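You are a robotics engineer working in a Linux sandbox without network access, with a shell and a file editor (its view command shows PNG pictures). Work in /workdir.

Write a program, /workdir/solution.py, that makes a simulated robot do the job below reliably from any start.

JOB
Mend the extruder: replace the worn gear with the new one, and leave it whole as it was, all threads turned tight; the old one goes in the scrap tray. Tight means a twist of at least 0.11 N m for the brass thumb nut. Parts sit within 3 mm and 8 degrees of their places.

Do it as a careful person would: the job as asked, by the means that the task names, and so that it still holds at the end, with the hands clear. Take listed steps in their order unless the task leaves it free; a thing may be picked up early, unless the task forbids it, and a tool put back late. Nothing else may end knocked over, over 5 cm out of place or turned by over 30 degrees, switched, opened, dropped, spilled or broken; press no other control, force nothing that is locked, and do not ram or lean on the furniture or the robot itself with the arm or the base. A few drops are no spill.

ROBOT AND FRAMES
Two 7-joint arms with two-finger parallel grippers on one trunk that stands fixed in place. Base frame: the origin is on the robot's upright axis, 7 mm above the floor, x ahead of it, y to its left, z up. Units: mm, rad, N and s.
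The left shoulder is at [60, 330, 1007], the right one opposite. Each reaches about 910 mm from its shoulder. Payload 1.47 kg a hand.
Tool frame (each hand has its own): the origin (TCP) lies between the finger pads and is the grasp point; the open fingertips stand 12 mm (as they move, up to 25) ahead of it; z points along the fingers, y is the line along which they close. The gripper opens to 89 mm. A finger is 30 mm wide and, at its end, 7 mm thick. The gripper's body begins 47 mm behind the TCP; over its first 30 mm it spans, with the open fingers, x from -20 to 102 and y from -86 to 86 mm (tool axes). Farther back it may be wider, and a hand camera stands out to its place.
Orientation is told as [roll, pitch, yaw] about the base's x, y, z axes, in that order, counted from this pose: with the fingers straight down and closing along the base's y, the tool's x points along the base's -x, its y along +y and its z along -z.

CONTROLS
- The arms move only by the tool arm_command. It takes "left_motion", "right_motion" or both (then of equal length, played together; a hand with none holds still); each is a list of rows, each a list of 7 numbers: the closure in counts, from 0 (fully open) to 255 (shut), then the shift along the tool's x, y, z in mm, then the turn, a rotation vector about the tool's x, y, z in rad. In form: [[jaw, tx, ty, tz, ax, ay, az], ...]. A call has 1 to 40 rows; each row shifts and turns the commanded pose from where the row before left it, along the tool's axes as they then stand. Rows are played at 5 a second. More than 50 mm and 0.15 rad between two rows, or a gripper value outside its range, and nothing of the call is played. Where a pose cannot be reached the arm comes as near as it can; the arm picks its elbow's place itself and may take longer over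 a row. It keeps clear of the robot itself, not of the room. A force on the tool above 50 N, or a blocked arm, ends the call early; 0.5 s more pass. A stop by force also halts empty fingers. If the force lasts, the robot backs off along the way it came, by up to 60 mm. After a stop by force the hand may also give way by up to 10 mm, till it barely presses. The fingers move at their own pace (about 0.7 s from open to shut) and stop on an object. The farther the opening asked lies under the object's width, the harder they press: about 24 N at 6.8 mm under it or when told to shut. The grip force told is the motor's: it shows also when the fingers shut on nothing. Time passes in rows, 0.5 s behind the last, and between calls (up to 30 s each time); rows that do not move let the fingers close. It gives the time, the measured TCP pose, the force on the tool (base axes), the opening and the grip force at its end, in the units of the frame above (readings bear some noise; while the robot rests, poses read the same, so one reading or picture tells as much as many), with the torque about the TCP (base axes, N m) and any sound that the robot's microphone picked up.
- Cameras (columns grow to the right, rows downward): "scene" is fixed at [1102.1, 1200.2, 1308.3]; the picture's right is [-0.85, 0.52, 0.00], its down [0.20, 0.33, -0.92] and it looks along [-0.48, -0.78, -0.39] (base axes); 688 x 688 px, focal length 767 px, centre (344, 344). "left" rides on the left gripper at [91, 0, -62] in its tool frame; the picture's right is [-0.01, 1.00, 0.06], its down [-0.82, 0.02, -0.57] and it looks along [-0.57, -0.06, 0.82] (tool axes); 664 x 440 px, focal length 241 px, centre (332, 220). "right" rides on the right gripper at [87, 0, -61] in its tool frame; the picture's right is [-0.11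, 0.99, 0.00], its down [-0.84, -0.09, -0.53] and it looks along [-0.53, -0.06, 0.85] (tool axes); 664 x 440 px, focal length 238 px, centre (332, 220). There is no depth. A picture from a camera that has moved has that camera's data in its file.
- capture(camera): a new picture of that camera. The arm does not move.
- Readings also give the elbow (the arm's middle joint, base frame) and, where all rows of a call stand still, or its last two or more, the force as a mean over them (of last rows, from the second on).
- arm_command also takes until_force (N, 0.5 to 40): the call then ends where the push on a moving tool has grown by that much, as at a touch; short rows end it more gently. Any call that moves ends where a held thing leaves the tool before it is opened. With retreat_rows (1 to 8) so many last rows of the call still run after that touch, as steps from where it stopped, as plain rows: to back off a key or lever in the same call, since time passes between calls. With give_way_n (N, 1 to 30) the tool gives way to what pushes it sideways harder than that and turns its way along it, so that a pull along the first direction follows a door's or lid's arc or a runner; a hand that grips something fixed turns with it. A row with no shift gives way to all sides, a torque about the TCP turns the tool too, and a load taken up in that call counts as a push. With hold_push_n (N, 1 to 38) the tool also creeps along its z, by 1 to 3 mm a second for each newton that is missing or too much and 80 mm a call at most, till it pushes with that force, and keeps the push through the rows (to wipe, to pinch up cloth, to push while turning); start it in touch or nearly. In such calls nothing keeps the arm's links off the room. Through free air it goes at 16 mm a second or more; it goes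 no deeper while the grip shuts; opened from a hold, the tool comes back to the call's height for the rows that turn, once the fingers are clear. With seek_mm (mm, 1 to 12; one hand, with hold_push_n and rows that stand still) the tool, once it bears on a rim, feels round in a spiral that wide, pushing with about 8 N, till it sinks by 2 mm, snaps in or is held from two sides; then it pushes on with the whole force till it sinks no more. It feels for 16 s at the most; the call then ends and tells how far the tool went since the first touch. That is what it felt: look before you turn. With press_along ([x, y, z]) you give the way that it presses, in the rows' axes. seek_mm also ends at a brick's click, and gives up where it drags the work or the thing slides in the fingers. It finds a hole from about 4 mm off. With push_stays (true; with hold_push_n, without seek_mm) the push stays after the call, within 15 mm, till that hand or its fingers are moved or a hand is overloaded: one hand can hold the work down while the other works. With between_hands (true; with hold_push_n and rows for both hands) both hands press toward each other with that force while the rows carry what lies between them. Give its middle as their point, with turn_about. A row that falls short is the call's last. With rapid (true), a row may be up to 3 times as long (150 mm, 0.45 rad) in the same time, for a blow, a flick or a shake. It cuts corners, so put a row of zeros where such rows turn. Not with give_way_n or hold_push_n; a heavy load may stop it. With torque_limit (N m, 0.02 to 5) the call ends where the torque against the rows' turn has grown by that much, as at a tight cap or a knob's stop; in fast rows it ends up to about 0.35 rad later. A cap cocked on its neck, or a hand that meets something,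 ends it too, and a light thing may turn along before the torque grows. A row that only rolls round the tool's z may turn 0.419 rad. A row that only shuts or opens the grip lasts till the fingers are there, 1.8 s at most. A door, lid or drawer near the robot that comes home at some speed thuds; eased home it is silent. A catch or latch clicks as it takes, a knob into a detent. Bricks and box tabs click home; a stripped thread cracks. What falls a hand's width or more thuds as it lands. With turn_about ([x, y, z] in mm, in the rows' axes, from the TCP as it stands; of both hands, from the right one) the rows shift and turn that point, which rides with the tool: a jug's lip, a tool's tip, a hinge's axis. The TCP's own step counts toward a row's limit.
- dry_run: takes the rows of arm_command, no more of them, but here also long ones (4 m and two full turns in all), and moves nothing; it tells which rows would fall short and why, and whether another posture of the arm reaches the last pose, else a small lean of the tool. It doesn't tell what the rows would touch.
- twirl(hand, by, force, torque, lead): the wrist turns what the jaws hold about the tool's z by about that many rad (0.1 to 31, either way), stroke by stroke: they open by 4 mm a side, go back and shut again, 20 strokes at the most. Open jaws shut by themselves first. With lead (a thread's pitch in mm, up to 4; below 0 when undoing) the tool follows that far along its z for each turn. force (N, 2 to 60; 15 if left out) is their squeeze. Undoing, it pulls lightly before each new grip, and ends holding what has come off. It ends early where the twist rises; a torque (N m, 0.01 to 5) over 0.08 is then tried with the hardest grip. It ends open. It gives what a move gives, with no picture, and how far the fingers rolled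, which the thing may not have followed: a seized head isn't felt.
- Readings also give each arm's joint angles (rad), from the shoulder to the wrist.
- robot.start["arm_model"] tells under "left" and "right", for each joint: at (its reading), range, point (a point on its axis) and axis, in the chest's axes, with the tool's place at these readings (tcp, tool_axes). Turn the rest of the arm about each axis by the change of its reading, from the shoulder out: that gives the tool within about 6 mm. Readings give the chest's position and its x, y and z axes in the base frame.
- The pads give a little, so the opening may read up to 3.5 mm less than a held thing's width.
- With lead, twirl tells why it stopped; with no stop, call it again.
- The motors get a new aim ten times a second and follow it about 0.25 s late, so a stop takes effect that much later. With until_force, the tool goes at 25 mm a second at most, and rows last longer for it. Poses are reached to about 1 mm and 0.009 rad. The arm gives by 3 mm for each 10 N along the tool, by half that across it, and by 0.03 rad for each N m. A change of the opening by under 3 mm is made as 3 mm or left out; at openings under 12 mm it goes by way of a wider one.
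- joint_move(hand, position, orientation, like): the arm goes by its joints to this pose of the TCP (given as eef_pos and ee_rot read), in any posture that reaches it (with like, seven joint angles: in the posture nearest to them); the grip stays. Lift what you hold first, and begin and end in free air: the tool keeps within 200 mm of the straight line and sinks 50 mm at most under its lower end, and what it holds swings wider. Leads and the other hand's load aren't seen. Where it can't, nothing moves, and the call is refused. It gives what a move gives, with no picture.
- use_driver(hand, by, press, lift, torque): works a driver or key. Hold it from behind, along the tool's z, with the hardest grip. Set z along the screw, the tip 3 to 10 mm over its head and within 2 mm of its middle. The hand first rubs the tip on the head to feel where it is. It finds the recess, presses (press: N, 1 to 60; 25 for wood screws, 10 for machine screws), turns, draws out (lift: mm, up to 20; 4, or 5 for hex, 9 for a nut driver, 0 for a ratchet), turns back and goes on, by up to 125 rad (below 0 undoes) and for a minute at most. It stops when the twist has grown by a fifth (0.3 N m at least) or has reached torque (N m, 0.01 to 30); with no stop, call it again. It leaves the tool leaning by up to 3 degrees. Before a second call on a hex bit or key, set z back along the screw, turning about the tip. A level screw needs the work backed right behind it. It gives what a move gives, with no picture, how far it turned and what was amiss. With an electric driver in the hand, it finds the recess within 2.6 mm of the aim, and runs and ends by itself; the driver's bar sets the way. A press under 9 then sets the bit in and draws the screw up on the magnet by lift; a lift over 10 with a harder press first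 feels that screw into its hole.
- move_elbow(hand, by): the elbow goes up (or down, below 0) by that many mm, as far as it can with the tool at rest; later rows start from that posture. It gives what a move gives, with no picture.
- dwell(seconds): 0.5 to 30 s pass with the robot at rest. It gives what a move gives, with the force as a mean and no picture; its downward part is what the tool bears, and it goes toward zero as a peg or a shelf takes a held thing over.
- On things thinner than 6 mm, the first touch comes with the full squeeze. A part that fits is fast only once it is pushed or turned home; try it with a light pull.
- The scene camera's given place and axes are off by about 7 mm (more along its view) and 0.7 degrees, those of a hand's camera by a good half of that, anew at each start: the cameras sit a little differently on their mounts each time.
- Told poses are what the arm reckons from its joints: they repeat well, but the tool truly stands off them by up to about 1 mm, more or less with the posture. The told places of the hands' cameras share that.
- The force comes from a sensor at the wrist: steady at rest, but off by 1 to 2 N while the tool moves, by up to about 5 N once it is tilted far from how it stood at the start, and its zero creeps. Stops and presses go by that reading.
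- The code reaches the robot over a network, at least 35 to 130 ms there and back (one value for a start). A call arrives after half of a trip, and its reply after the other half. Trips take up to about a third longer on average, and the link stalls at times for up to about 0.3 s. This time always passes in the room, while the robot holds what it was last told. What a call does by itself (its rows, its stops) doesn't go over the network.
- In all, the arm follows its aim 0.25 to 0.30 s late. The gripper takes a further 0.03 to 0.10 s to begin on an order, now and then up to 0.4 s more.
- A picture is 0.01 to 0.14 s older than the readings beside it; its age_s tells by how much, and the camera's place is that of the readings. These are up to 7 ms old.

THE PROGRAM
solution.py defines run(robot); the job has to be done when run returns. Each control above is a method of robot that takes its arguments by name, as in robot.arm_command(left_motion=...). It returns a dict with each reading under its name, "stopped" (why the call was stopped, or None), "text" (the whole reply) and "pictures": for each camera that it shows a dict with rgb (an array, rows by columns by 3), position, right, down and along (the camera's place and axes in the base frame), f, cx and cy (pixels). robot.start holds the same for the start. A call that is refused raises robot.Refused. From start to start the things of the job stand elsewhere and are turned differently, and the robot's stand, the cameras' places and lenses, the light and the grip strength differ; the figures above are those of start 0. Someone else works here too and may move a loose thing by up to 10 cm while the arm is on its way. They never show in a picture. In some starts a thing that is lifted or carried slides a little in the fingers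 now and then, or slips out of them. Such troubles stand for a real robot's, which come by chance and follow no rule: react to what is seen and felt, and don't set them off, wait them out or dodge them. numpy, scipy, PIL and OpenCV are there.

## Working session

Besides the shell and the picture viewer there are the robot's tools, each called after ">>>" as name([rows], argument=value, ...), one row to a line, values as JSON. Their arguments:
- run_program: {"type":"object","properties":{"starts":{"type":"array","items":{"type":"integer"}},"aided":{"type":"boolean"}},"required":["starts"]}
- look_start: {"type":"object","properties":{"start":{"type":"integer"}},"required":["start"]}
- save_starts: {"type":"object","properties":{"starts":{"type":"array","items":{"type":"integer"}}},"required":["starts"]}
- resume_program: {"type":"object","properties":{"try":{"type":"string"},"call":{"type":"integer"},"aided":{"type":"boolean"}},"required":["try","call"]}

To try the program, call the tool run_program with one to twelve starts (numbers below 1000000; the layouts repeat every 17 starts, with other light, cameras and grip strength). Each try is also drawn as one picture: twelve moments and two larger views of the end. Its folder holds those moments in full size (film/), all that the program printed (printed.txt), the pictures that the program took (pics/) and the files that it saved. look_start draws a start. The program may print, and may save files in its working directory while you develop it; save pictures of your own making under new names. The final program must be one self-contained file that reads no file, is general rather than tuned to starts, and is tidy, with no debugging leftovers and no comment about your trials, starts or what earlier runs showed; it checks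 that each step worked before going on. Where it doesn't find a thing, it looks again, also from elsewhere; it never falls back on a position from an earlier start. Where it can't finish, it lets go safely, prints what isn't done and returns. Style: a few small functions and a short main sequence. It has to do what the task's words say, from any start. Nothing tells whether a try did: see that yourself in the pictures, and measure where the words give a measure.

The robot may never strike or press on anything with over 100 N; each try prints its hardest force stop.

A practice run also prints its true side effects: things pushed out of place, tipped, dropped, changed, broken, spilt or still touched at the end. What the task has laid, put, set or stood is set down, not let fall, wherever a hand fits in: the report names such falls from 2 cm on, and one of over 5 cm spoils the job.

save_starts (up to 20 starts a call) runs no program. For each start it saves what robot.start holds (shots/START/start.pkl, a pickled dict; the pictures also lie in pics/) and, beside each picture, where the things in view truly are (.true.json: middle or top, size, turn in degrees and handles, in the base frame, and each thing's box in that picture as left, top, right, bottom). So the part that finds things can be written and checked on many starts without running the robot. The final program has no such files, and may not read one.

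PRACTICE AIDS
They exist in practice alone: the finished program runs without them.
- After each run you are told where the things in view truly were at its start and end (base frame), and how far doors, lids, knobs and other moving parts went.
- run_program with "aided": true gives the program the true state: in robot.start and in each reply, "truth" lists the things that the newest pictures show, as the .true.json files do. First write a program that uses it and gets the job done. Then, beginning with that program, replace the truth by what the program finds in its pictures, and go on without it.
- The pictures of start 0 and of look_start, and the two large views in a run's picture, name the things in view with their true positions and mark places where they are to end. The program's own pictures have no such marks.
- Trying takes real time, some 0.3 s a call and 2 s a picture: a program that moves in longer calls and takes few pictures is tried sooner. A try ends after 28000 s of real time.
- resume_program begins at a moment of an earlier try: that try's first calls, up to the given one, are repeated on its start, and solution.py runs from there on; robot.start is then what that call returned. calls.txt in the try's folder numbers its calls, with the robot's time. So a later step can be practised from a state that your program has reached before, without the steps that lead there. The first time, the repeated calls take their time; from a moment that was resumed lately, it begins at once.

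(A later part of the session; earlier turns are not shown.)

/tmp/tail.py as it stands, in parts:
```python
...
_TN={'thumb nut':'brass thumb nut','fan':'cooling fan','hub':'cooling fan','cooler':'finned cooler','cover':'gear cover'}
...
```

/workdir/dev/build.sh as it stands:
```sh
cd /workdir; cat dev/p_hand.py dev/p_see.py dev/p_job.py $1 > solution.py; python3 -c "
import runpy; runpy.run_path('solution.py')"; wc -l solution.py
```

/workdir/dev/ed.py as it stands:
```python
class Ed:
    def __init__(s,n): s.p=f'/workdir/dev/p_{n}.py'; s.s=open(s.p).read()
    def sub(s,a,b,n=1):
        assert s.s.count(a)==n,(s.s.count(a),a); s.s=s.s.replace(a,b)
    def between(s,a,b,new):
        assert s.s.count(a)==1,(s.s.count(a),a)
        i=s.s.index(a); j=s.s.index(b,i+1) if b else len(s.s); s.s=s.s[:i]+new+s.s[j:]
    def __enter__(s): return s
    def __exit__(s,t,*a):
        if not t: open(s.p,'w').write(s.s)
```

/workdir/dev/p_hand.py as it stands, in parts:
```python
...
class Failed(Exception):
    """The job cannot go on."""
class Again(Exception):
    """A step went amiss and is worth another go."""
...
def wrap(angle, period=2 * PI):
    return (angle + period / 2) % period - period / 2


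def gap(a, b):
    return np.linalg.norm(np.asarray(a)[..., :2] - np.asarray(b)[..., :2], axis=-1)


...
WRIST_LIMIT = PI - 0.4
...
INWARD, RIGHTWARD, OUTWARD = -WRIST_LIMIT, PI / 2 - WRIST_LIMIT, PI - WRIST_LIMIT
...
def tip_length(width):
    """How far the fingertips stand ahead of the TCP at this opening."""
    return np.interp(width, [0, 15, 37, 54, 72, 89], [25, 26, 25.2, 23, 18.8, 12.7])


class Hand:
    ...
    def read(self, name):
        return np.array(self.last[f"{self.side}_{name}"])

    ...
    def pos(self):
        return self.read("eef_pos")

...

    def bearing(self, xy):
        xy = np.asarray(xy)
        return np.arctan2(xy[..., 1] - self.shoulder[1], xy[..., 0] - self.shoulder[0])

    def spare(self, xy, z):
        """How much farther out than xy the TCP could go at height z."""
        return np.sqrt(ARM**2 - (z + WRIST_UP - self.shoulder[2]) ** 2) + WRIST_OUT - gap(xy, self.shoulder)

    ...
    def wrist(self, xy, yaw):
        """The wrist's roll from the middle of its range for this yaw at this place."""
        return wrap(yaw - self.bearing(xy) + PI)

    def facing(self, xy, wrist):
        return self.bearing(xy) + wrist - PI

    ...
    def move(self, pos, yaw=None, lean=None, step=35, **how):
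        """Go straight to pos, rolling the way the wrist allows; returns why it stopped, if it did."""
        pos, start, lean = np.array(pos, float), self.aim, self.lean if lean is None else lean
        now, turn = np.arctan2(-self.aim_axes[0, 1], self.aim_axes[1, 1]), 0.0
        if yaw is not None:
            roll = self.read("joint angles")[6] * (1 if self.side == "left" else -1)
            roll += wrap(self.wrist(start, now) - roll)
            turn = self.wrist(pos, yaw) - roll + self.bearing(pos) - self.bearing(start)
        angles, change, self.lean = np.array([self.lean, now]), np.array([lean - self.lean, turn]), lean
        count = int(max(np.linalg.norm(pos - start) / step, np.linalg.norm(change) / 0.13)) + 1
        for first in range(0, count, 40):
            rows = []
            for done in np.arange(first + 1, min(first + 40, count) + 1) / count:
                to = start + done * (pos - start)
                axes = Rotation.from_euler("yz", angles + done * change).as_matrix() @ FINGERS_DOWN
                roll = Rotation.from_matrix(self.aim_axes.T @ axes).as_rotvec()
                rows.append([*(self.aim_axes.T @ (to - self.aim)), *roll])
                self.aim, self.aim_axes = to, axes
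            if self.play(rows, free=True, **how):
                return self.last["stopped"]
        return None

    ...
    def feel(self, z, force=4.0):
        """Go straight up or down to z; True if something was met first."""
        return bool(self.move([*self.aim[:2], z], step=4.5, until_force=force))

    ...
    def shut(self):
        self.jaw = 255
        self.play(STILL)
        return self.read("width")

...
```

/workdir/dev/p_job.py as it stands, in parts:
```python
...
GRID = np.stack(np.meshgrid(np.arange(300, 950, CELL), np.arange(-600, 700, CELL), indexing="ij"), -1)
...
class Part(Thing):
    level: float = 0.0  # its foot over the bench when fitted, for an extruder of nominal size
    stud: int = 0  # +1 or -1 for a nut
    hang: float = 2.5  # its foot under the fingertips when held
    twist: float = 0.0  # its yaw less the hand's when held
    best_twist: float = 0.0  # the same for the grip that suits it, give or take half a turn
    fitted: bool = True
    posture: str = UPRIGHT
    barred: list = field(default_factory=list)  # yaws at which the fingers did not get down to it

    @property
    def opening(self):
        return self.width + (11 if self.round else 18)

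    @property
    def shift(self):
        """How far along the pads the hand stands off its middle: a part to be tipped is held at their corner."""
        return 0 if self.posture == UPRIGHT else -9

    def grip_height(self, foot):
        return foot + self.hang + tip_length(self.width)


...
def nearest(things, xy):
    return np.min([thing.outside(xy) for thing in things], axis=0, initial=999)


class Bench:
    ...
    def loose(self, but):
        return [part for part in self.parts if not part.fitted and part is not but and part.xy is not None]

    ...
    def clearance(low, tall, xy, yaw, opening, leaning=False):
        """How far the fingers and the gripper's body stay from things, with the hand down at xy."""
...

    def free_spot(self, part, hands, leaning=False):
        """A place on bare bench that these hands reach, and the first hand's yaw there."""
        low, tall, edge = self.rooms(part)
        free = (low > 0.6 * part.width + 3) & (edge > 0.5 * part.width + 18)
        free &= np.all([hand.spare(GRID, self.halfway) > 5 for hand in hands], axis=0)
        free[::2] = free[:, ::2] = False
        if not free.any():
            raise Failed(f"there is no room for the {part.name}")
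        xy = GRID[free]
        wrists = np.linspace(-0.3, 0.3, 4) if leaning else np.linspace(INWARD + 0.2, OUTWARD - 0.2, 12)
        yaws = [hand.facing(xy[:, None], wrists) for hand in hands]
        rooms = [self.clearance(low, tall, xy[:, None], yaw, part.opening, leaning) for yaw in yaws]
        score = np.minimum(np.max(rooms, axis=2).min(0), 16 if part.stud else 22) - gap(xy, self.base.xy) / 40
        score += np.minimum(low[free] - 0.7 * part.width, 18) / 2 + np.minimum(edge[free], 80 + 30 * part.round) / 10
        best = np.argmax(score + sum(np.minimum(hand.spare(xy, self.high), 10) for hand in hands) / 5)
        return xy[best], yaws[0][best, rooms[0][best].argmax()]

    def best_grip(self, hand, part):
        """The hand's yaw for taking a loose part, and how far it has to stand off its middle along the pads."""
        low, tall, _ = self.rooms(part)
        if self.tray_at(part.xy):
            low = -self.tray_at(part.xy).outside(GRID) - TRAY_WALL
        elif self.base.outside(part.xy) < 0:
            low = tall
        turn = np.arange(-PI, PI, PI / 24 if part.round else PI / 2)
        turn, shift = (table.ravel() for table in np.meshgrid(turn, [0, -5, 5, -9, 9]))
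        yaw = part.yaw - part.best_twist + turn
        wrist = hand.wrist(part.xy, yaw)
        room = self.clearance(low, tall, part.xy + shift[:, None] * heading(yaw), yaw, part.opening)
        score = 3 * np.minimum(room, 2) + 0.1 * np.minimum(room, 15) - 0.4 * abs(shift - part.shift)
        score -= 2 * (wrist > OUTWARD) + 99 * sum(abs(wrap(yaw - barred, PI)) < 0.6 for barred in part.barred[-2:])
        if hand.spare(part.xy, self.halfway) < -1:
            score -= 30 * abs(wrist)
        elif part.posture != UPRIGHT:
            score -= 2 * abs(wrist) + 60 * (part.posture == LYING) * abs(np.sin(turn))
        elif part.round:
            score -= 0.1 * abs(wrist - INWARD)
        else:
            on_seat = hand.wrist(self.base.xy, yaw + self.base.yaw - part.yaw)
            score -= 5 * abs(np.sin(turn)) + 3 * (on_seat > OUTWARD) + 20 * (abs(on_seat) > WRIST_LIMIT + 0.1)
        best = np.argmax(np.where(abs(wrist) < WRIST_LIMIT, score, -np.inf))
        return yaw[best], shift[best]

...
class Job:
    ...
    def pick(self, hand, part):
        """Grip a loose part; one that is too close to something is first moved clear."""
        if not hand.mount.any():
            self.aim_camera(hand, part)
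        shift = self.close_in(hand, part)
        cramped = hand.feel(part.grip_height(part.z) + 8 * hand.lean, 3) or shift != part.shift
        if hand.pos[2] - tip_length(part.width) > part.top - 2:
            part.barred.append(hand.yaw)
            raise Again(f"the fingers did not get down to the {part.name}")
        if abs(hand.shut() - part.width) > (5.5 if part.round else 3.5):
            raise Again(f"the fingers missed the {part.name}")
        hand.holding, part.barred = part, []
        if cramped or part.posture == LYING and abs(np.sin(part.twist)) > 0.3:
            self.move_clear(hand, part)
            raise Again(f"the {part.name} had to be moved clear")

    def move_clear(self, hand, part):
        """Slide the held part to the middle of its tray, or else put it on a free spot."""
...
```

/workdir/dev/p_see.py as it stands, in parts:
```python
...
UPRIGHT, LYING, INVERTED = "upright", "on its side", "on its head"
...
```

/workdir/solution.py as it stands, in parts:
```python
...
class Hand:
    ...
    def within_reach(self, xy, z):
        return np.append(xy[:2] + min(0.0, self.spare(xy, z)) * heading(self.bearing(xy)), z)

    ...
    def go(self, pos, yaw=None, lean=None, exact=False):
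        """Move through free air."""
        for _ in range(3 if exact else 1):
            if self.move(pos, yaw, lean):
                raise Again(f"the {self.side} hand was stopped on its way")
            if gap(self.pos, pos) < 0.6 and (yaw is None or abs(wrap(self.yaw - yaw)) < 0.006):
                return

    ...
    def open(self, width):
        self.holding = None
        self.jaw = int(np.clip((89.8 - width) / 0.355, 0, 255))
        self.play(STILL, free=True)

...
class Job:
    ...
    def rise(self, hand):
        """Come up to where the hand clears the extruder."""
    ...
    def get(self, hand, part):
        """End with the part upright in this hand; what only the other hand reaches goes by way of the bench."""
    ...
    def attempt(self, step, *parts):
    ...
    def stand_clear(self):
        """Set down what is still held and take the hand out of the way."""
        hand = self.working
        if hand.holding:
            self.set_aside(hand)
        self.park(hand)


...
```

```bash
cd /workdir/dev && cp p_job.py /tmp/p_job_025.py && python3 - <<'E'
from ed import Ed
with Ed('job') as e:
    e.between('''    def free_spot(self''','''    def best_grip''','''    def free_spot(self, part, hands, leaning=False):
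        """A place on bare bench that these hands reach, with no part on the way, and the first hand's yaw there."""
        low, tall, edge = self.rooms(part)
        free = (low > 0.6 * part.width + 3) & (edge > 0.5 * part.width + 18)
        free &= np.all([hand.spare(GRID, self.halfway) > 5 for hand in hands], axis=0)
        free[::2] = free[:, ::2] = False
        if not free.any():
            raise Failed(f"there is no room for the {part.name}")
        xy = GRID[free]
        wrists = np.linspace(-0.3, 0.3, 4) if leaning else np.linspace(0.2 - WRIST_LIMIT, WRIST_LIMIT - 0.2, 21)
        yaws = np.array([hand.facing(xy[:, None], wrists) for hand in hands])
        rooms = np.minimum(self.clearance(low, tall, xy[:, None], yaws, part.opening, leaning), 16 if part.stud else 22)
        rooms[0] -= abs(wrists - hands[0].roll)
        way = nearest(self.loose(part), np.linspace(self.base.xy, xy, 8)).min(0)
        score = rooms.max(2).min(0) - gap(xy, self.base.xy) / 40 + np.minimum(way, 40) / 5
        score += np.minimum(low[free] - 0.7 * part.width, 18) / 2 + np.minimum(edge[free], 80 + 30 * part.round) / 10
        best = np.argmax(score + sum(np.minimum(hand.spare(xy, self.high), 10) for hand in hands) / 5)
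        return xy[best], yaws[0, best, rooms[0, best].argmax()]

''')
    e.sub('''60 * (part.posture == LYING) * abs(np.sin(turn))''','''8 * (part.posture == LYING) * abs(np.sin(turn))''')
    e.sub('''            score -= 0.1 * abs(wrist - INWARD)
''','''            score -= 0.3 * abs(wrist - OUTWARD) if part.stud else 0.1 * abs(wrist - INWARD)
''')
    e.between('''        cramped = hand.feel(part.grip_height''','''            self.move_clear(hand, part)''','''        met = hand.feel(part.grip_height(part.z) + 8 * hand.lean, 3)
        part.barred += [hand.yaw] * met
        if hand.pos[2] - tip_length(part.width) > part.top - 2:
            raise Again(f"the fingers did not get down to the {part.name}")
        if abs(hand.shut() - part.width) > (5.5 if part.round else 3.5):
            raise Again(f"the fingers missed the {part.name}")
        hand.holding, part.barred = part, []
        if met or shift != part.shift or part.posture == LYING and abs(np.sin(part.twist)) > 0.3:
''')
    e.sub('# yaws at which the fingers did not get down to it','# yaws at which the fingers met something on their way to it')
with Ed('hand') as e:
    e.sub('''    def bearing(self, xy):''','''    @property
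    def roll(self):
        return self.read("joint angles")[6] * (1 if self.side == "left" else -1)

    def bearing(self, xy):''')
    e.sub('''            roll = self.read("joint angles")[6] * (1 if self.side == "left" else -1)
            roll += wrap(self.wrist(start, now) - roll)
''','''            roll = self.roll + wrap(self.wrist(start, now) - self.roll)
''')
E
cat maps.py mkmaps.py
```

```text
exec(open('/workdir/dev/lib.py').read())
ims=[]
class R: start=None
for d,F in pickle.load(open(f'/tmp/maps_{sys.argv[1]}.pkl','rb')).items():
    b=Bench()
    for t,q in zip([b.base,*b.trays,*b.parts],F['things']):
        for k in('size','xy','z','yaw') if t not in b.parts else ['size']: setattr(t,k,q[k])
    for p in F['pics']: b.note_bare(viewof(dict(pic=p,mount=F['mount'])))
    R.start=F['start']; h=Hand(R,'left'); hr=Hand(R,'right')
    low,tall,edge=b.rooms(b.new)
    im=np.zeros(low.shape+(3,),np.uint8); im[b.bare>0]=(200,170,110); im[(low<=0)]=(90,90,90); im[tall<=0]=(200,0,0); im[edge<=0]=(0,0,90)
    im[abs(h.spare(GRID,b.high))<2]=255; im[abs(hr.spare(GRID,b.high))<2]=(0,255,255)
    S=2.6; im=cv2.resize(im[::-1,::-1],None,fx=S,fy=S,interpolation=cv2.INTER_NEAREST)
    px=lambda xy:tuple((((GRID[-1,-1]-xy)/CELL+.5)*S)[::-1].round().astype(int).tolist())
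    rs=[]
    for part,hands in [(p,[h]) for p in b.nuts+b.plates]+[(b.worn,[h,hr])]:
        try: xy,yaw=b.free_spot(part,hands)
        except Failed: rs.append('none'); continue
        low,tall,edge=b.rooms(part); rs.append(int(b.clearance(low,tall,xy[None],yaw,part.opening)[0]))
        part.xy,part.yaw,part.fitted=xy,yaw+part.twist,False
        cv2.polylines(im,[np.array([px(p[:2]) for p in part.to_base(part.rim()[0])])],True,(0,0,0) if len(hands)==1 else (200,0,200),2)
        cv2.line(im,px(xy),px(xy-120*heading(yaw)),(0,120,0),1)
    print(d,rs)
    ims.append(label(im[30:390,:620],d))
montage(ims,3,'out/a.png')
exec(open('/workdir/dev/lib.py').read())
out={}
for d in sorted(glob.glob(f'runs/{sys.argv[1]}_*')):
    F=pickle.load(open(d+'/finds.pkl','rb')); L=pickle.load(open(d+'/log.pkl','rb'))
    P=[r['pictures']['left'] for n,k,r in L if n=='capture' and k['camera']=='left'][:6]
    st=dict(L[0][2]); st.pop('pictures')
    out[d]=dict(things=F['things'],mount=F['finds'][2]['mount'],pics=P,start=st)
pickle.dump(out,open(f'/tmp/maps_{sys.argv[1]}.pkl','wb'))
```

```bash
cd /workdir && python3 dev/mkmaps.py 017 && sed -i 's/        try: xy,yaw=b.free_spot(part,hands)/        R.start["left_joint angles"]=[0]*6+[3.0 if part.stud else -1.2]\n        try: xy,yaw=b.free_spot(part,hands)/' dev/maps.py && python3 dev/maps.py 017
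```

```text
runs/017_start100 [18, 18, 23, 22, 22, 22]
runs/017_start101 [16, 17, 26, 21, 24, 24]
runs/017_start102 [16, 16, 25, 22, 27, 25]
runs/017_start103 [18, 20, 22, 25, 23, 25]
runs/017_start104 [18, 20, 22, 22, 29, 22]
runs/017_start105 [16, 20, 23, 21, 26, 22]
runs/017_start106 [19, 18, 21, 22, 26, 23]
runs/017_start107 [19, 18, 24, 24, 25, 22]
runs/017_start108 [17, 16, 25, 27, 21, 24]
runs/017_start109 [16, 16, 23, 22, 21, 25]
runs/017_start110 [21, 19, 20, 23, 22, 19]
runs/017_start111 [17, 15, 24, 22, 22, 22]
```

View /workdir/out/a.png

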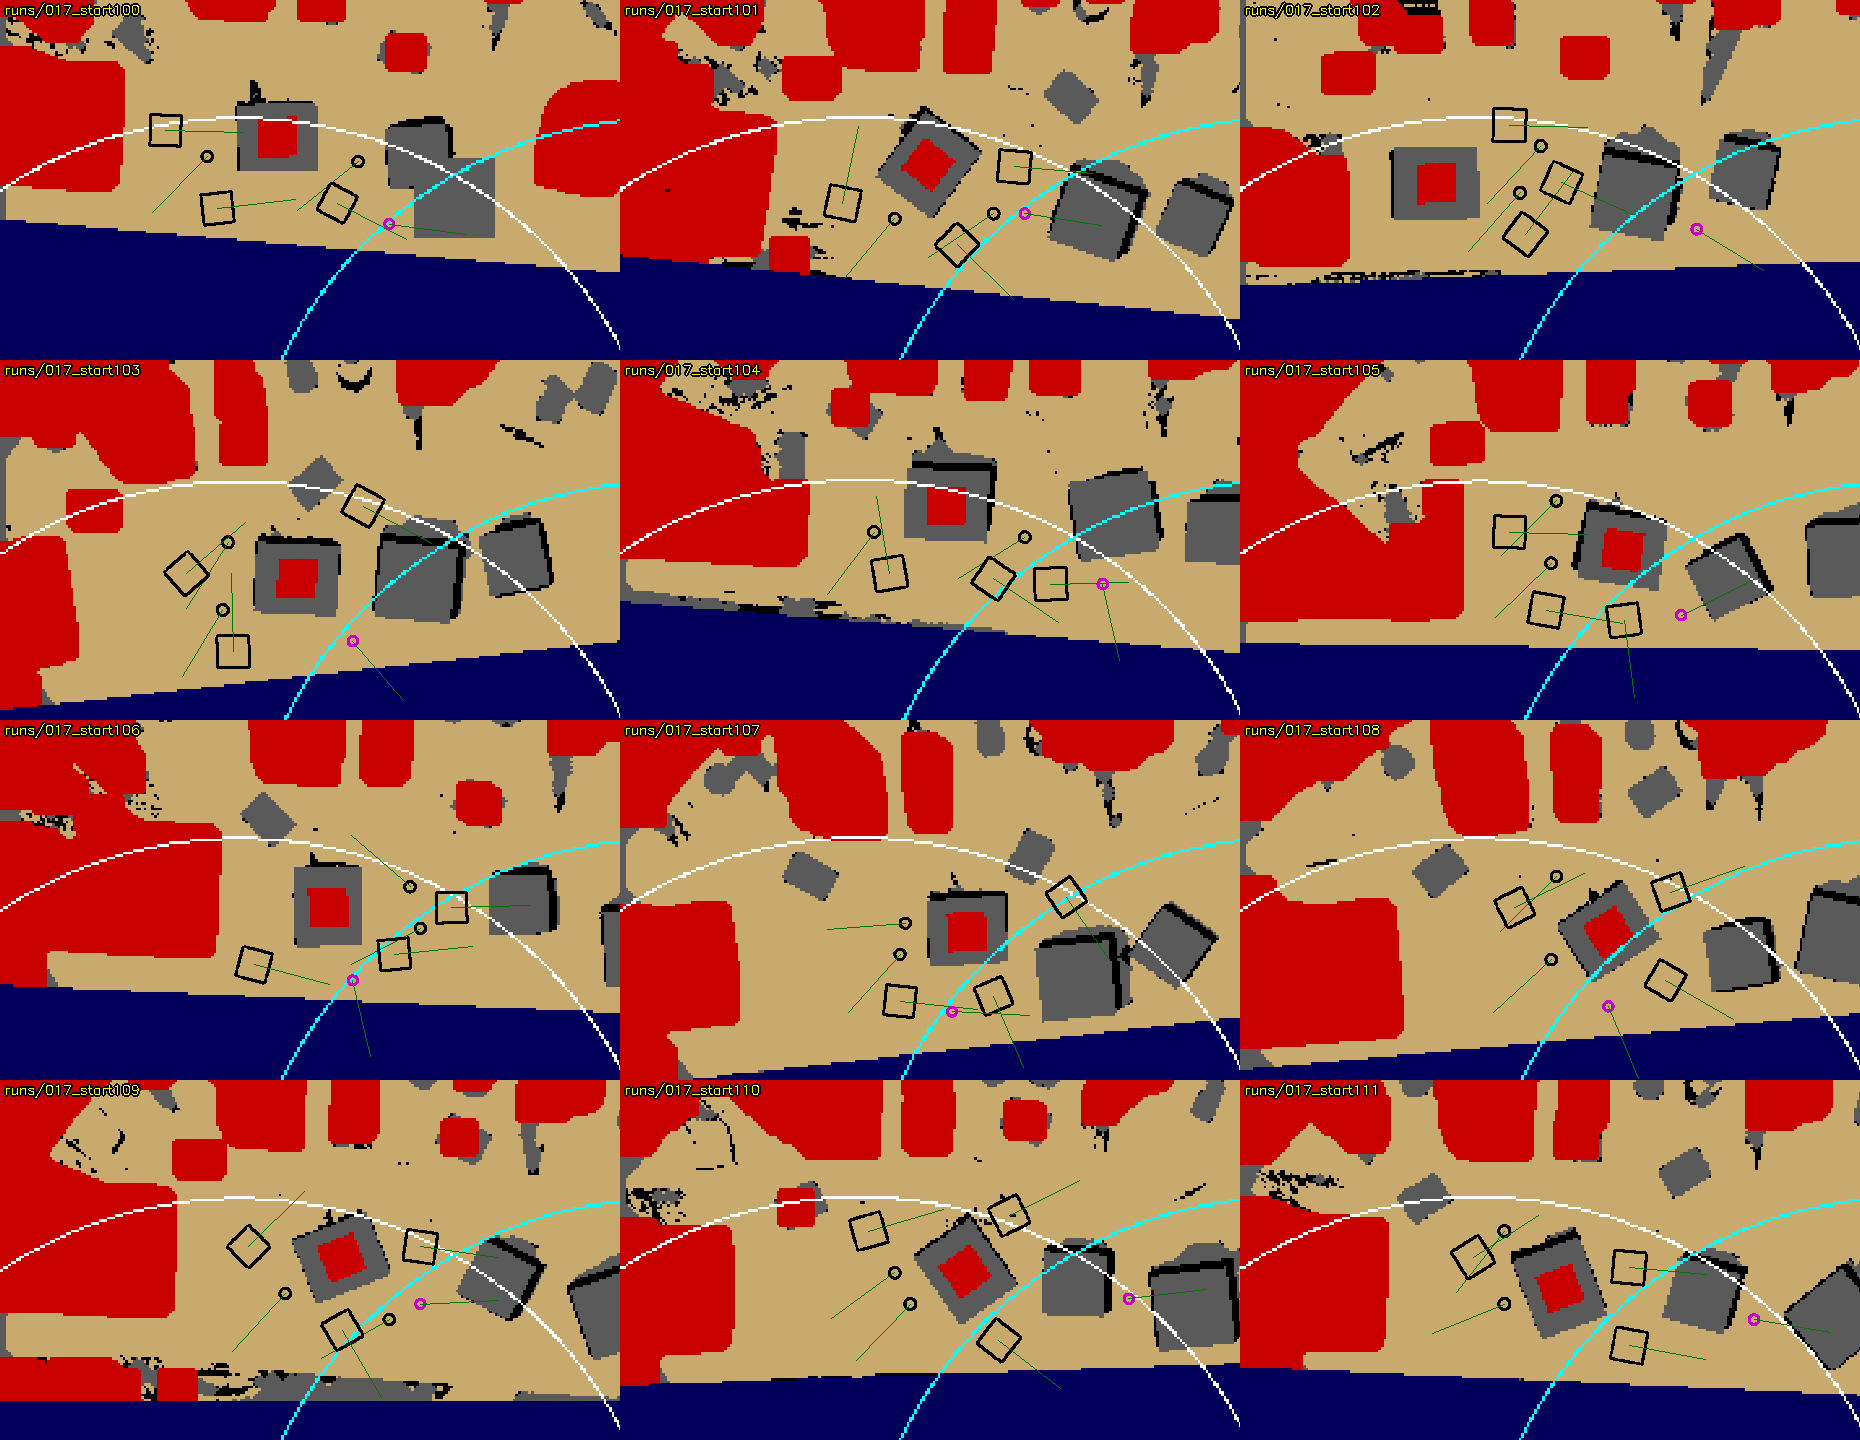

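```bash
cd /workdir && cat > dev/p_exp3.py <<'E'


def run(robot):
    job = Job(robot); bench = job.bench; hand = job.left
    rng = np.random.default_rng(int(abs(robot.start['left_eef_pos'][0]) * 10 + robot.start['pictures']['left']['f'] * 100))
    for s in (job.find_extruder, job.measure_extruder, job.feel_height, job.find_trays, job.draw_nearer): job.attempt(s)
    def truth(tag, part):
        r2 = robot.capture(camera='scene')
        print(tag, [(t['name'], t['centre'], t['yaw'], t['tilt']) for t in r2['truth'] if 'centre' in t and t['name'] in (_TN.get(part.name, part.name), 'extruder')], 'believed', np.round(part.xy), round(np.degrees(wrap(part.yaw - bench.base.yaw))))
    def few(step, part):
        for _ in range(5):
            try: return step(part)
            except Again as t:
                print('again', t)
                if not job.working.holding and job.working.jaw == 255: job.working.open(job.working.read('width') + 10)
        raise Failed('too often')
    def drop(part):
        job.get(hand, part)
        xy, yaw = bench.free_spot(part, [hand]); job.rise(hand)
        d = rng.uniform(10, 95); to = bench.base.xy + (xy - bench.base.xy) / gap(xy, bench.base.xy) * d
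        hand.go(hand.within_reach(to, bench.high)); hand.open(part.opening); robot.dwell(seconds=1); truth('dropped at %d' % d, part)
    for nut in bench.nuts: job.attempt(job.lay_aside, nut)
    for plate in bench.plates:
        try:
            for _ in range(3):
                few(drop, plate); few(job.lay_aside, plate); truth('RECOVERED', plate)
        except Failed as t:
            print('LOST', plate.name, t)
            if plate.fitted or hand.holding: break
    job.stand_clear()
E
cat dev/p_exp3.py dev/p_log.py > /tmp/tail.py; sh dev/build.sh /tmp/tail.py; cp solution.py dev/sol_026.py
```

```text
1127 solution.py
```

>>> run_program(starts=[225,263,211,108,103,110], aided=true)

```text
start 225: the program ran to its end; ended at 943 s after 465 calls; force stops 0; side effects: none; picture: runs/026_start225/film.png
truly, at the start (base frame, mm): extruder middle [617.0, 194.0, 915.0], turned 180.0 degrees; new gear middle [622.0, -88.0, 875.0], turned -28.0 degrees; gear cover middle [617.0, 194.0, 929.0], turned 180.0 degrees; finned cooler middle [617.0, 194.0, 942.0], turned 180.0 degrees; cooling fan middle [617.0, 194.0, 953.0], turned 180.0 degrees; brass thumb nut middle [635.0, 212.0, 965.0], turned -73.0 degrees; brass thumb nut middle [599.0, 176.0, 965.0], turned 104.0 degrees; scrap tray top [561.0, -288.0, 868.0], turned -86.0 degrees; spares tray middle [620.0, -99.0, 878.0], turned -87.0 degrees; scrap tray middle [561.0, -288.0, 885.0], turned -86.0 degrees
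truly, at the end (base frame, mm): extruder middle [617.0, 194.0, 915.0], turned -180.0 degrees; new gear middle [622.0, -88.0, 875.0], turned -28.0 degrees; gear cover middle [617.0, -4.0, 872.0], turned -14.0 degrees; finned cooler middle [579.0, 260.0, 876.0], turned 169.0 degrees; cooling fan middle [530.0, 77.0, 869.0], turned -43.0 degrees; brass thumb nut middle [580.0, 51.0, 870.0], turned 84.0 degrees; brass thumb nut middle [652.0, 64.0, 870.0], turned 145.0 degrees; worn gear middle [617.0, 194.0, 928.0], turned -180.0 degrees; scrap tray top [561.0, -288.0, 868.0], turned -86.0 degrees; scrap tray middle [561.0, -288.0, 885.0], turned -86.0 degrees; extruder leaflet middle [648.0, 578.0, 996.0], turned -93.0 degrees
truly, parts that move: reflow hot plate start key slides from 0 (shut) to 3 (open) mm: -0 at the start, -0 to -0 on the way, -0 at the end; brass wool slides from 0 (shut) to 10 (open) mm: -0 at the start, -0 to -0 on the way, -0 at the end; hot air gun trigger slides from 0 (shut) to 9 (open) mm: -0 at the start, -0 to -0 on the way, -0 at the end
ped at 10 [('extruder', [617.0, 194.0, 915.0], -180.0, 0), ('cooling fan', [614.0, 189.0, 964.0], 172.0, 24)] believed [611. 184.] 0
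[110] again the fan had to be moved clear
[128] RECOVERED [('extruder', [617.0, 194.0, 915.0], -180.0, 0), ('cooling fan', [530.0, 69.0, 869.0], 165.0, 0)] believed [528.  68.] -15
[146] dropped at 33 [('extruder', [617.0, 194.0, 915.0], -180.0, 0), ('cooling fan', [595.0, 24.0, 876.0], -29.0, 13)] believed [597. 165.] -15
[153] again the left hand met something on its way down
[161] again the left hand met something on its way down
[177] again the fingers did not get down to the fan
[195] again the fan had to be moved clear
[213] RECOVERED [('extruder', [617.0, 194.0, 915.0], -180.0, 0), ('cooling fan', [545.0, 93.0, 869.0], 6.0, 0)] believed [545.  92.] 5
[230] dropped at 83 [('extruder', [617.0, 194.0, 915.0], -180.0, 0), ('cooling fan', [549.0, 108.0, 869.0], -49.0, 0)] believed [568. 124.] 6
[247] again the fan had to be moved clear
[266] RECOVERED [('extruder', [617.0, 194.0, 915.0], -180.0, 0), ('cooling fan', [530.0, 77.0, 869.0], -43.0, 0)] believed [528.  76.] 47
[282] dropped at 74 [('extruder', [617.0, 194.0, 915.0], -180.0, 0), ('finned cooler', [579.0, 260.0, 876.0], 169.0, 13)] believed [571. 251.] 0
[289] again the left hand met something on its way down
[297] again the left hand met something on its way down
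[305] again the left hand met something on its way down
[313] again the left hand met something on its way down
[321] again the left hand met something on its way down
[321] LOST cooler too often
[337] dropped at 50 [('extruder', [617.0, 194.0, 915.0], -180.0, 0), ('gear cover', [596.0, 32.0, 879.0], 56.0, 161)] believed [617. 141.] 0
[355] RECOVERED [('extruder', [617.0, 194.0, 915.0], -180.0, 0), ('gear cover', [618.0, -5.0, 872.0], 15.0, 180)] believed [616.  -4.] -75
[373] dropped at 24 [('extruder', [617.0, 194.0, 915.0], -180.0, 0), ('gear cover', [677.0, 103.0, 872.0], 58.0, 0)] believed [618. 166.] -75
[391] again the cover had to be moved clear
[410] RECOVERED [('extruder', [617.0, 194.0, 915.0], -180.0, 0), ('gear cover', [626.0, 5.0, 872.0], 92.0, 0)] believed [625.   4.] 2
[427] dropped at 49 [('extruder', [617.0, 194.0, 915.0], -180.0, 0), ('gear cover', [609.0, 74.0, 872.0], -33.0, 180)] believed [616. 142.] 2
[445] again the cover had to be moved clear
[463] RECOVERED [('extruder', [617.0, 194.0, 915.0], -180.0, 0), ('gear cover', [617.0, -4.0, 872.0], -14.0, 180)] believed [617.  -5.] -14

start 263: the program ran to its end; ended at 872 s after 407 calls; force stops 1, the hardest at 50 N; side effects: none; picture: runs/026_start263/film.png
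truly, at the start (base frame, mm): extruder middle [612.0, 165.0, 908.0], turned -145.0 degrees; new gear middle [572.0, -13.0, 867.0], turned -118.0 degrees; gear cover middle [612.0, 165.0, 922.0], turned -145.0 degrees; finned cooler middle [612.0, 165.0, 936.0], turned -145.0 degrees; cooling fan middle [612.0, 165.0, 947.0], turned -145.0 degrees; brass thumb nut middle [616.0, 190.0, 959.0], turned 111.0 degrees; brass thumb nut middle [607.0, 139.0, 959.0], turned -145.0 degrees; scrap tray top [557.0, -180.0, 859.0], turned -83.0 degrees; scrap tray middle [557.0, -180.0, 874.0], turned -83.0 degrees; spares tray middle [593.0, 1.0, 870.0], turned -93.0 degrees
truly, at the end (base frame, mm): extruder middle [612.0, 165.0, 908.0], turned -144.0 degrees; new gear middle [572.0, -13.0, 867.0], turned -118.0 degrees; gear cover middle [697.0, 91.0, 864.0], turned 26.0 degrees; finned cooler middle [542.0, 128.0, 868.0], turned -153.0 degrees; cooling fan middle [605.0, 261.0, 861.0], turned -144.0 degrees; brass thumb nut middle [569.0, 243.0, 862.0], turned -134.0 degrees; brass thumb nut middle [689.0, 252.0, 862.0], turned -9.0 degrees; worn gear middle [611.0, 165.0, 921.0], turned -145.0 degrees; scrap tray top [557.0, -180.0, 859.0], turned -83.0 degrees; scrap tray middle [557.0, -180.0, 874.0], turned -83.0 degrees; extruder leaflet middle [576.0, 726.0, 982.0], turned -88.0 degrees
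truly, parts that move: reflow hot plate start key slides from 0 (shut) to 3 (open) mm: -0 at the start, -0 to -0 on the way, -0 at the end; brass wool slides from 0 (shut) to 10 (open) mm: -0 at the start, -0 to -0 on the way, -0 at the end
[78] dropped at 69 [('extruder', [612.0, 165.0, 908.0], -144.0, 0), ('cooling fan', [615.0, 242.0, 869.0], -144.0, 19)] believed [614. 233.] 0
[91] again the fingers did not get down to the fan
[104] again the fingers missed the fan
[118] again the fingers did not get down to the fan
[131] again the fingers did not get down to the fan
[145] again the fingers missed the fan
[146] LOST fan too often
[162] dropped at 53 [('extruder', [612.0, 165.0, 908.0], -144.0, 0), ('finned cooler', [484.0, 92.0, 861.0], 177.0, 0)] believed [565. 140.] 0
[180] RECOVERED [('extruder', [612.0, 165.0, 908.0], -144.0, 0), ('finned cooler', [503.0, 108.0, 861.0], -158.0, 0)] believed [504. 108.] -14
[197] dropped at 81 [('extruder', [612.0, 165.0, 908.0], -144.0, 0), ('finned cooler', [542.0, 128.0, 868.0], -153.0, 13)] believed [540. 127.] -14
[206] again the cooler is no longer there
[216] again the cooler is no longer there
[226] again the cooler is no longer there
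[236] again the cooler is no longer there
[246] again the cooler is no longer there
[246] LOST cooler too often
[261] dropped at 73 [('extruder', [612.0, 165.0, 908.0], -144.0, 0), ('gear cover', [670.0, 115.0, 869.0], -136.0, 12)] believed [667. 118.] 0
[280] again the cover had to be moved clear
[302] RECOVERED [('extruder', [612.0, 165.0, 908.0], -144.0, 0), ('gear cover', [696.0, 93.0, 864.0], -155.0, 0)] believed [696.  92.] -10
[321] dropped at 17 [('extruder', [612.0, 165.0, 908.0], -144.0, 0), ('gear cover', [691.0, 95.0, 864.0], 16.0, 0)] believed [624. 154.] -10
[343] RECOVERED [('extruder', [612.0, 165.0, 908.0], -144.0, 0), ('gear cover', [697.0, 91.0, 864.0], 26.0, 0)] believed [696.  92.] -10
[362] dropped at 75 [('extruder', [612.0, 165.0, 908.0], -144.0, 0), ('gear cover', [704.0, 93.0, 864.0], -13.0, 0)] believed [669. 116.] -10
[383] again the cover had to be moved clear
[405] RECOVERED [('extruder', [612.0, 165.0, 908.0], -144.0, 0), ('gear cover', [697.0, 91.0, 864.0], 26.0, 0)] believed [697.  92.] -10

start 211: the program ran to its end; ended at 863 s after 430 calls; force stops 0; side effects: ph fan on the floor; picture: runs/026_start211/film.png
truly, at the start (base frame, mm): extruder middle [630.0, 172.0, 915.0], turned -68.0 degrees; new gear middle [577.0, -51.0, 876.0], turned -29.0 degrees; gear cover middle [630.0, 172.0, 929.0], turned -68.0 degrees; finned cooler middle [630.0, 172.0, 943.0], turned -68.0 degrees; cooling fan middle [630.0, 172.0, 953.0], turned -68.0 degrees; brass thumb nut middle [607.0, 182.0, 965.0], turned -68.0 degrees; brass thumb nut middle [654.0, 162.0, 966.0], turned 19.0 degrees; scrap tray top [550.0, -247.0, 868.0], turned -71.0 degrees; spares tray middle [596.0, -67.0, 879.0], turned -118.0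 degrees; scrap tray middle [550.0, -247.0, 884.0], turned -71.0 degrees
truly, at the end (base frame, mm): extruder middle [622.0, 168.0, 915.0], turned -74.0 degrees; new gear middle [577.0, -52.0, 876.0], turned -28.0 degrees; gear cover middle [595.0, 331.0, 873.0], turned 19.0 degrees; finned cooler middle [576.0, 28.0, 870.0], turned -26.0 degrees; cooling fan middle [447.0, 143.0, 10.0], turned 45.0 degrees; brass thumb nut middle [680.0, 284.0, 871.0], turned 66.0 degrees; brass thumb nut middle [577.0, 272.0, 871.0], turned -34.0 degrees; worn gear middle [622.0, 168.0, 928.0], turned -75.0 degrees; scrap tray top [550.0, -247.0, 868.0], turned -71.0 degrees; scrap tray middle [550.0, -247.0, 884.0], turned -71.0 degrees; extruder leaflet middle [648.0, 640.0, 996.0], turned -93.0 degrees
truly, parts that move: reflow hot plate start key slides from 0 (shut) to 3 (open) mm: -0 at the start, -0 to -0 on the way, -0 at the end; brass wool slides from 0 (shut) to 10 (open) mm: -0 at the start, -0 to -0 on the way, -0 at the end; hot air gun trigger slides from 0 (shut) to 9 (open) mm: -0 at the start, -0 to -0 on the way, -0 at the end
[77] dropped at 86 [('extruder', [630.0, 172.0, 915.0], -68.0, 0), ('cooling fan', [569.0, 117.0, 870.0], -65.0, 0)] believed [560. 119.] 0
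[95] RECOVERED [('extruder', [630.0, 172.0, 915.0], -68.0, 0), ('cooling fan', [544.0, 108.0, 870.0], -51.0, 0)] believed [545. 108.] 17
[112] dropped at 23 [('extruder', [630.0, 172.0, 915.0], -68.0, 0), ('cooling fan', [600.0, 78.0, 875.0], -178.0, 14)] believed [611. 158.] 17
[119] again the left hand met something on its way down
[138] RECOVERED [('extruder', [629.0, 173.0, 915.0], -69.0, 0), ('cooling fan', [641.0, 43.0, 870.0], -173.0, 0)] believed [640.  53.] -16
[155] dropped at 48 [('extruder', [629.0, 173.0, 915.0], -69.0, 0), ('cooling fan', [447.0, 143.0, 10.0], 45.0, 0)] believed [591. 142.] -16
[162] again the left hand met something on its way down
[176] again the fingers missed the fan
[185] again the left hand met something on its way down
[195] again the fan is no longer there
[202] again the left hand met something on its way down
[202] LOST fan too often
[218] dropped at 69 [('extruder', [622.0, 168.0, 915.0], -74.0, 0), ('finned cooler', [672.0, 41.0, 870.0], 118.0, 180)] believed [643. 101.] 0
[238] RECOVERED [('extruder', [622.0, 168.0, 915.0], -74.0, 0), ('finned cooler', [656.0, 60.0, 870.0], 127.0, 180)] believed [656.  60.] 21
[257] dropped at 17 [] believed [628. 150.] 21
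[269] again the fingers missed the cooler
[278] again the left hand met something on its way down
[286] again the left hand met something on its way down
[294] again the left hand met something on its way down
[302] again the left hand met something on its way down
[302] LOST cooler too often
[319] dropped at 73 [] believed [615. 241.] 0
[336] again the cover had to be moved clear
[355] RECOVERED [('extruder', [622.0, 168.0, 915.0], -74.0, 0), ('gear cover', [648.0, 53.0, 873.0], -54.0, 0)] believed [648.  52.] -70
[373] dropped at 72 [('extruder', [622.0, 168.0, 915.0], -74.0, 0), ('gear cover', [678.0, 59.0, 873.0], -47.0, 180)] believed [638.  96.] -70
[393] RECOVERED [('extruder', [622.0, 168.0, 915.0], -74.0, 0), ('gear cover', [649.0, 52.0, 873.0], -54.0, 180)] believed [649.  52.] -70
[410] dropped at 29 [] believed [628. 138.] -70
[428] RECOVERED [('extruder', [622.0, 168.0, 915.0], -74.0, 0), ('gear cover', [595.0, 331.0, 873.0], 19.0, 0)] believed [593. 340.] 3

start 108: the program ran to its end; ended at 1029 s after 421 calls; force stops 0; side effects: ph sink on the floor; picture: runs/026_start108/film.png
truly, at the start (base frame, mm): extruder middle [576.0, 132.0, 914.0], turned -57.0 degrees; new gear middle [545.0, -54.0, 875.0], turned -57.0 degrees; gear cover middle [576.0, 132.0, 928.0], turned -57.0 degrees; finned cooler middle [576.0, 132.0, 942.0], turned -57.0 degrees; cooling fan middle [576.0, 132.0, 953.0], turned -57.0 degrees; brass thumb nut middle [551.0, 137.0, 964.0], turned -57.0 degrees; brass thumb nut middle [601.0, 127.0, 965.0], turned -94.0 degrees; scrap tray top [566.0, -225.0, 868.0], turned -102.0 degrees; spares tray middle [537.0, -66.0, 879.0], turned -81.0 degrees; scrap tray middle [566.0, -225.0, 883.0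], turned -102.0 degrees
truly, at the end (base frame, mm): extruder middle [576.0, 132.0, 914.0], turned -57.0 degrees; new gear middle [545.0, -55.0, 875.0], turned -58.0 degrees; gear cover middle [576.0, 285.0, 872.0], turned 141.0 degrees; cooling fan middle [652.0, 28.0, 869.0], turned -30.0 degrees; brass thumb nut middle [676.0, 296.0, 870.0], turned 83.0 degrees; brass thumb nut middle [536.0, 219.0, 870.0], turned -153.0 degrees; worn gear middle [576.0, 133.0, 928.0], turned -56.0 degrees; scrap tray top [566.0, -225.0, 868.0], turned -102.0 degrees; extruder leaflet middle [506.0, 676.0, 1001.0], turned -86.0 degrees; scrap tray middle [566.0, -225.0, 883.0], turned -102.0 degrees; pasted board middle [671.0, 389.0, 866.0], turned -51.0 degrees
truly, parts that move: reflow hot plate start key slides from 0 (shut) to 3 (open) mm: -0 at the start, -0 to -0 on the way, -0 at the end; brass wool slides from 0 (shut) to 10 (open) mm: -0 at the start, -0 to -0 on the way, -0 at the end; hot air gun trigger slides from 0 (shut) to 9 (open) mm: -0 at the start, -0 to -0 on the way, -0 at the end
[78] dropped at 40 [('extruder', [576.0, 132.0, 914.0], -57.0, 0), ('cooling fan', [457.0, -20.0, 869.0], -16.0, 180)] believed [548. 102.] 0
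[99] RECOVERED [('extruder', [576.0, 132.0, 914.0], -57.0, 0), ('cooling fan', [640.0, 37.0, 869.0], -41.0, 180)] believed [640.  37.] 15
[117] dropped at 88 [] believed [624.  59.] 15
[135] RECOVERED [('extruder', [576.0, 132.0, 914.0], -57.0, 0), ('cooling fan', [641.0, 35.0, 869.0], -41.0, 180)] believed [641.  35.] 15
[153] dropped at 73 [('extruder', [576.0, 132.0, 914.0], -57.0, 0), ('cooling fan', [635.0, 63.0, 874.0], -36.0, 169)] believed [617.  70.] 15
[170] again the fan had to be moved clear
[188] RECOVERED [('extruder', [576.0, 132.0, 914.0], -57.0, 0), ('cooling fan', [641.0, 36.0, 869.0], -41.0, 180)] believed [641.  36.] 15
[203] dropped at 18 [('extruder', [576.0, 132.0, 914.0], -57.0, 0), ('finned cooler', [473.0, 57.0, 869.0], -41.0, 0)] believed [563. 118.] 0
[210] again the left hand met something on its way down
[231] RECOVERED [] believed [504.  44.] -63
[250] dropped at 53 [('extruder', [576.0, 132.0, 914.0], -57.0, 0), ('finned cooler', [-27.0, -956.0, 9.0], 97.0, 0)] believed [542.  90.] -63
[257] again the left hand met something on its way down
[265] again the left hand met something on its way down
[273] again the left hand met something on its way down
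[284] again the left hand met something on its way down
[295] again the left hand met something on its way down
[295] LOST cooler too often
[312] dropped at 17 [('extruder', [576.0, 132.0, 914.0], -57.0, 0), ('gear cover', [589.0, -4.0, 881.0], -171.0, 155)] believed [564. 119.] 0
[330] RECOVERED [] believed [505.  51.] -2
[348] dropped at 21 [('extruder', [576.0, 132.0, 914.0], -57.0, 0), ('gear cover', [567.0, 36.0, 877.0], -155.0, 15)] believed [562. 115.] -1
[365] again the cover had to be moved clear
[383] RECOVERED [('extruder', [576.0, 132.0, 914.0], -57.0, 0), ('gear cover', [576.0, 284.0, 872.0], -170.0, 0)] believed [576. 284.] -24
[401] dropped at 26 [('extruder', [576.0, 132.0, 914.0], -57.0, 0), ('gear cover', [594.0, 290.0, 872.0], 147.0, 180)] believed [577. 158.] -24
[419] RECOVERED [('extruder', [576.0, 132.0, 914.0], -57.0, 0), ('gear cover', [576.0, 285.0, 872.0], 141.0, 180)] believed [576. 284.] -73

start 103: the program ran to its end; ended at 1035 s after 480 calls; force stops 0; side effects: none; picture: runs/026_start103/film.png
truly, at the start (base frame, mm): extruder middle [573.0, 242.0, 922.0], turned -94.0 degrees; new gear middle [583.0, -117.0, 880.0], turned 140.0 degrees; gear cover middle [573.0, 242.0, 936.0], turned -94.0 degrees; finned cooler middle [573.0, 242.0, 951.0], turned -94.0 degrees; cooling fan middle [573.0, 242.0, 962.0], turned -94.0 degrees; brass thumb nut middle [556.0, 262.0, 974.0], turned -94.0 degrees; brass thumb nut middle [591.0, 221.0, 974.0], turned 66.0 degrees; scrap tray top [568.0, 60.0, 873.0], turned -96.0 degrees; scrap tray middle [568.0, 60.0, 889.0], turned -96.0 degrees; spares tray middle [593.0, -93.0, 883.0], turned -78.0 degrees
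truly, at the end (base frame, mm): extruder middle [562.0, 240.0, 922.0], turned -100.0 degrees; new gear middle [583.0, -117.0, 880.0], turned 140.0 degrees; gear cover middle [480.0, 412.0, 877.0], turned -50.0 degrees; finned cooler middle [657.0, 317.0, 893.0], turned 25.0 degrees; cooling fan middle [586.0, 407.0, 874.0], turned 124.0 degrees; brass thumb nut middle [633.0, 348.0, 875.0], turned 43.0 degrees; brass thumb nut middle [525.0, 357.0, 875.0], turned 14.0 degrees; worn gear middle [562.0, 240.0, 936.0], turned -100.0 degrees; scrap tray top [568.0, 60.0, 873.0], turned -96.0 degrees
truly, parts that move: reflow hot plate start key slides from 0 (shut) to 3 (open) mm: -0 at the start, -0 to -0 on the way, -0 at the end; brass wool slides from 0 (shut) to 10 (open) mm: -0 at the start, -0 to -0 on the way, -0 at the end
elieved [574. 325.] 0
[88] again the fan is no longer there
[107] RECOVERED [('extruder', [574.0, 241.0, 922.0], -95.0, 0), ('cooling fan', [585.0, 422.0, 874.0], -92.0, 0)] believed [585. 420.] 3
[124] dropped at 19 [('extruder', [574.0, 241.0, 922.0], -95.0, 0), ('cooling fan', [549.0, 379.0, 893.0], 113.0, 90)] believed [574. 260.] 4
[131] again the left hand met something on its way down
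[142] again the left hand met something on its way down
[152] again the fan is no longer there
[160] again the left hand met something on its way down
[175] again the fingers missed the fan
[176] LOST fan too often
[192] dropped at 11 [] believed [564. 251.] 0
[199] again the left hand met something on its way down
[222] RECOVERED [('extruder', [562.0, 241.0, 922.0], -100.0, 0), ('finned cooler', [576.0, 397.0, 875.0], -172.0, 180)] believed [576. 396.] 17
[233] again the fingers did not get down to the cooler
[251] dropped at 64 [('extruder', [562.0, 241.0, 922.0], -100.0, 0), ('finned cooler', [577.0, 362.0, 875.0], -129.0, 0)] believed [568. 304.] 18
[269] again the cooler had to be moved clear
[287] RECOVERED [('extruder', [562.0, 241.0, 922.0], -100.0, 0), ('finned cooler', [593.0, 397.0, 875.0], -126.0, 0)] believed [592. 396.] 64
[304] dropped at 47 [('extruder', [562.0, 241.0, 922.0], -100.0, 0), ('finned cooler', [657.0, 317.0, 893.0], 25.0, 90)] believed [571. 288.] 64
[322] RECOVERED [('extruder', [562.0, 241.0, 922.0], -100.0, 0), ('finned cooler', [657.0, 317.0, 893.0], 25.0, 90)] believed [593. 396.] 44
[338] dropped at 84 [('extruder', [562.0, 241.0, 922.0], -100.0, 0), ('gear cover', [488.0, 348.0, 877.0], -99.0, 0)] believed [522. 315.] 0
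[356] RECOVERED [('extruder', [562.0, 241.0, 922.0], -100.0, 0), ('gear cover', [480.0, 396.0, 877.0], -95.0, 0)] believed [480. 396.] 4
[373] dropped at 83 [('extruder', [562.0, 241.0, 922.0], -100.0, 0), ('gear cover', [517.0, 313.0, 885.0], -83.0, 13)] believed [522. 316.] 5
[391] again the cover had to be moved clear
[408] again the cover had to be moved clear
[426] RECOVERED [('extruder', [562.0, 240.0, 922.0], -100.0, 0), ('gear cover', [480.0, 413.0, 877.0], -64.0, 0)] believed [480. 412.] 36
[443] dropped at 68 [('extruder', [562.0, 240.0, 922.0], -100.0, 0), ('gear cover', [529.0, 305.0, 887.0], -66.0, 0)] believed [533. 302.] 36
[460] again the cover had to be moved clear
[478] RECOVERED [('extruder', [562.0, 240.0, 922.0], -100.0, 0), ('gear cover', [480.0, 412.0, 877.0], -50.0, 0)] believed [480. 412.] 50

start 110: the program ran to its end; ended at 977 s after 433 calls; force stops 0; side effects: none; picture: runs/026_start110/film.png
truly, at the start (base frame, mm): extruder middle [612.0, 165.0, 908.0], turned -145.0 degrees; new gear middle [572.0, -13.0, 867.0], turned -118.0 degrees; gear cover middle [612.0, 165.0, 922.0], turned -145.0 degrees; finned cooler middle [612.0, 165.0, 936.0], turned -145.0 degrees; cooling fan middle [612.0, 165.0, 947.0], turned -145.0 degrees; brass thumb nut middle [616.0, 190.0, 959.0], turned 111.0 degrees; brass thumb nut middle [607.0, 139.0, 959.0], turned -145.0 degrees; scrap tray top [557.0, -180.0, 859.0], turned -83.0 degrees; scrap tray middle [557.0, -180.0, 874.0], turned -83.0 degrees; spares tray middle [593.0, 1.0, 870.0], turned -93.0 degrees
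truly, at the end (base frame, mm): 
truly, parts that move: reflow hot plate start key slides from 0 (shut) to 3 (open) mm: -0 at the start, -0 to -0 on the way, -0 at the end; brass wool slides from 0 (shut) to 10 (open) mm: -0 at the start, -0 to -0 on the way, -0 at the end; hot air gun trigger slides from 0 (shut) to 9 (open) mm: -0 at the start, -0 to -0 on the way, -0 at the end
[78] dropped at 33 [('extruder', [612.0, 164.0, 908.0], -145.0, 0), ('cooling fan', [691.0, 278.0, 861.0], 80.0, 180)] believed [623. 196.] 0
[98] RECOVERED [('extruder', [612.0, 164.0, 908.0], -145.0, 0), ('cooling fan', [672.0, 299.0, 861.0], 84.0, 180)] believed [672. 300.] 49
[115] dropped at 50 [('extruder', [612.0, 164.0, 908.0], -145.0, 0), ('cooling fan', [644.0, 249.0, 867.0], -143.0, 16)] believed [633. 210.] 49
[132] again the fan had to be moved clear
[150] RECOVERED [('extruder', [612.0, 164.0, 908.0], -145.0, 0), ('cooling fan', [672.0, 300.0, 861.0], -96.0, 0)] believed [672. 300.] 49
[168] dropped at 90 [('extruder', [612.0, 164.0, 908.0], -145.0, 0), ('cooling fan', [650.0, 253.0, 867.0], -96.0, 11)] believed [649. 247.] 49
[177] again the fan is no longer there
[187] again the fan is no longer there
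[197] again the fan is no longer there
[207] again the fan is no longer there
[217] again the fan is no longer there
[217] LOST fan too often
[232] dropped at 38 [] believed [576. 149.] 0
[250] RECOVERED [('extruder', [612.0, 164.0, 908.0], -145.0, 0), ('finned cooler', [503.0, 115.0, 861.0], -37.0, 180)] believed [504. 116.] -73
[267] dropped at 67 [('extruder', [612.0, 164.0, 908.0], -145.0, 0), ('finned cooler', [544.0, 119.0, 868.0], -23.0, 169)] believed [551. 137.] -72
[284] again the cooler had to be moved clear
[302] RECOVERED [('extruder', [612.0, 164.0, 908.0], -145.0, 0), ('finned cooler', [504.0, 116.0, 861.0], -38.0, 180)] believed [504. 116.] -73
[320] dropped at 64 [('extruder', [612.0, 164.0, 908.0], -145.0, 0), ('finned cooler', [541.0, 123.0, 867.0], -66.0, 168)] believed [553. 138.] -73
[329] again the cooler is no longer there
[347] again the cooler had to be moved clear
[365] RECOVERED [] believed [504. 116.] -102
[381] dropped at 88 [] believed [678. 108.] 0
[390] again the cover is no longer there
[400] again the cover is no longer there
[410] again the cover is no longer there
[420] again the cover is no longer there
[430] again the cover is no longer there
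[430] LOST cover too often
```

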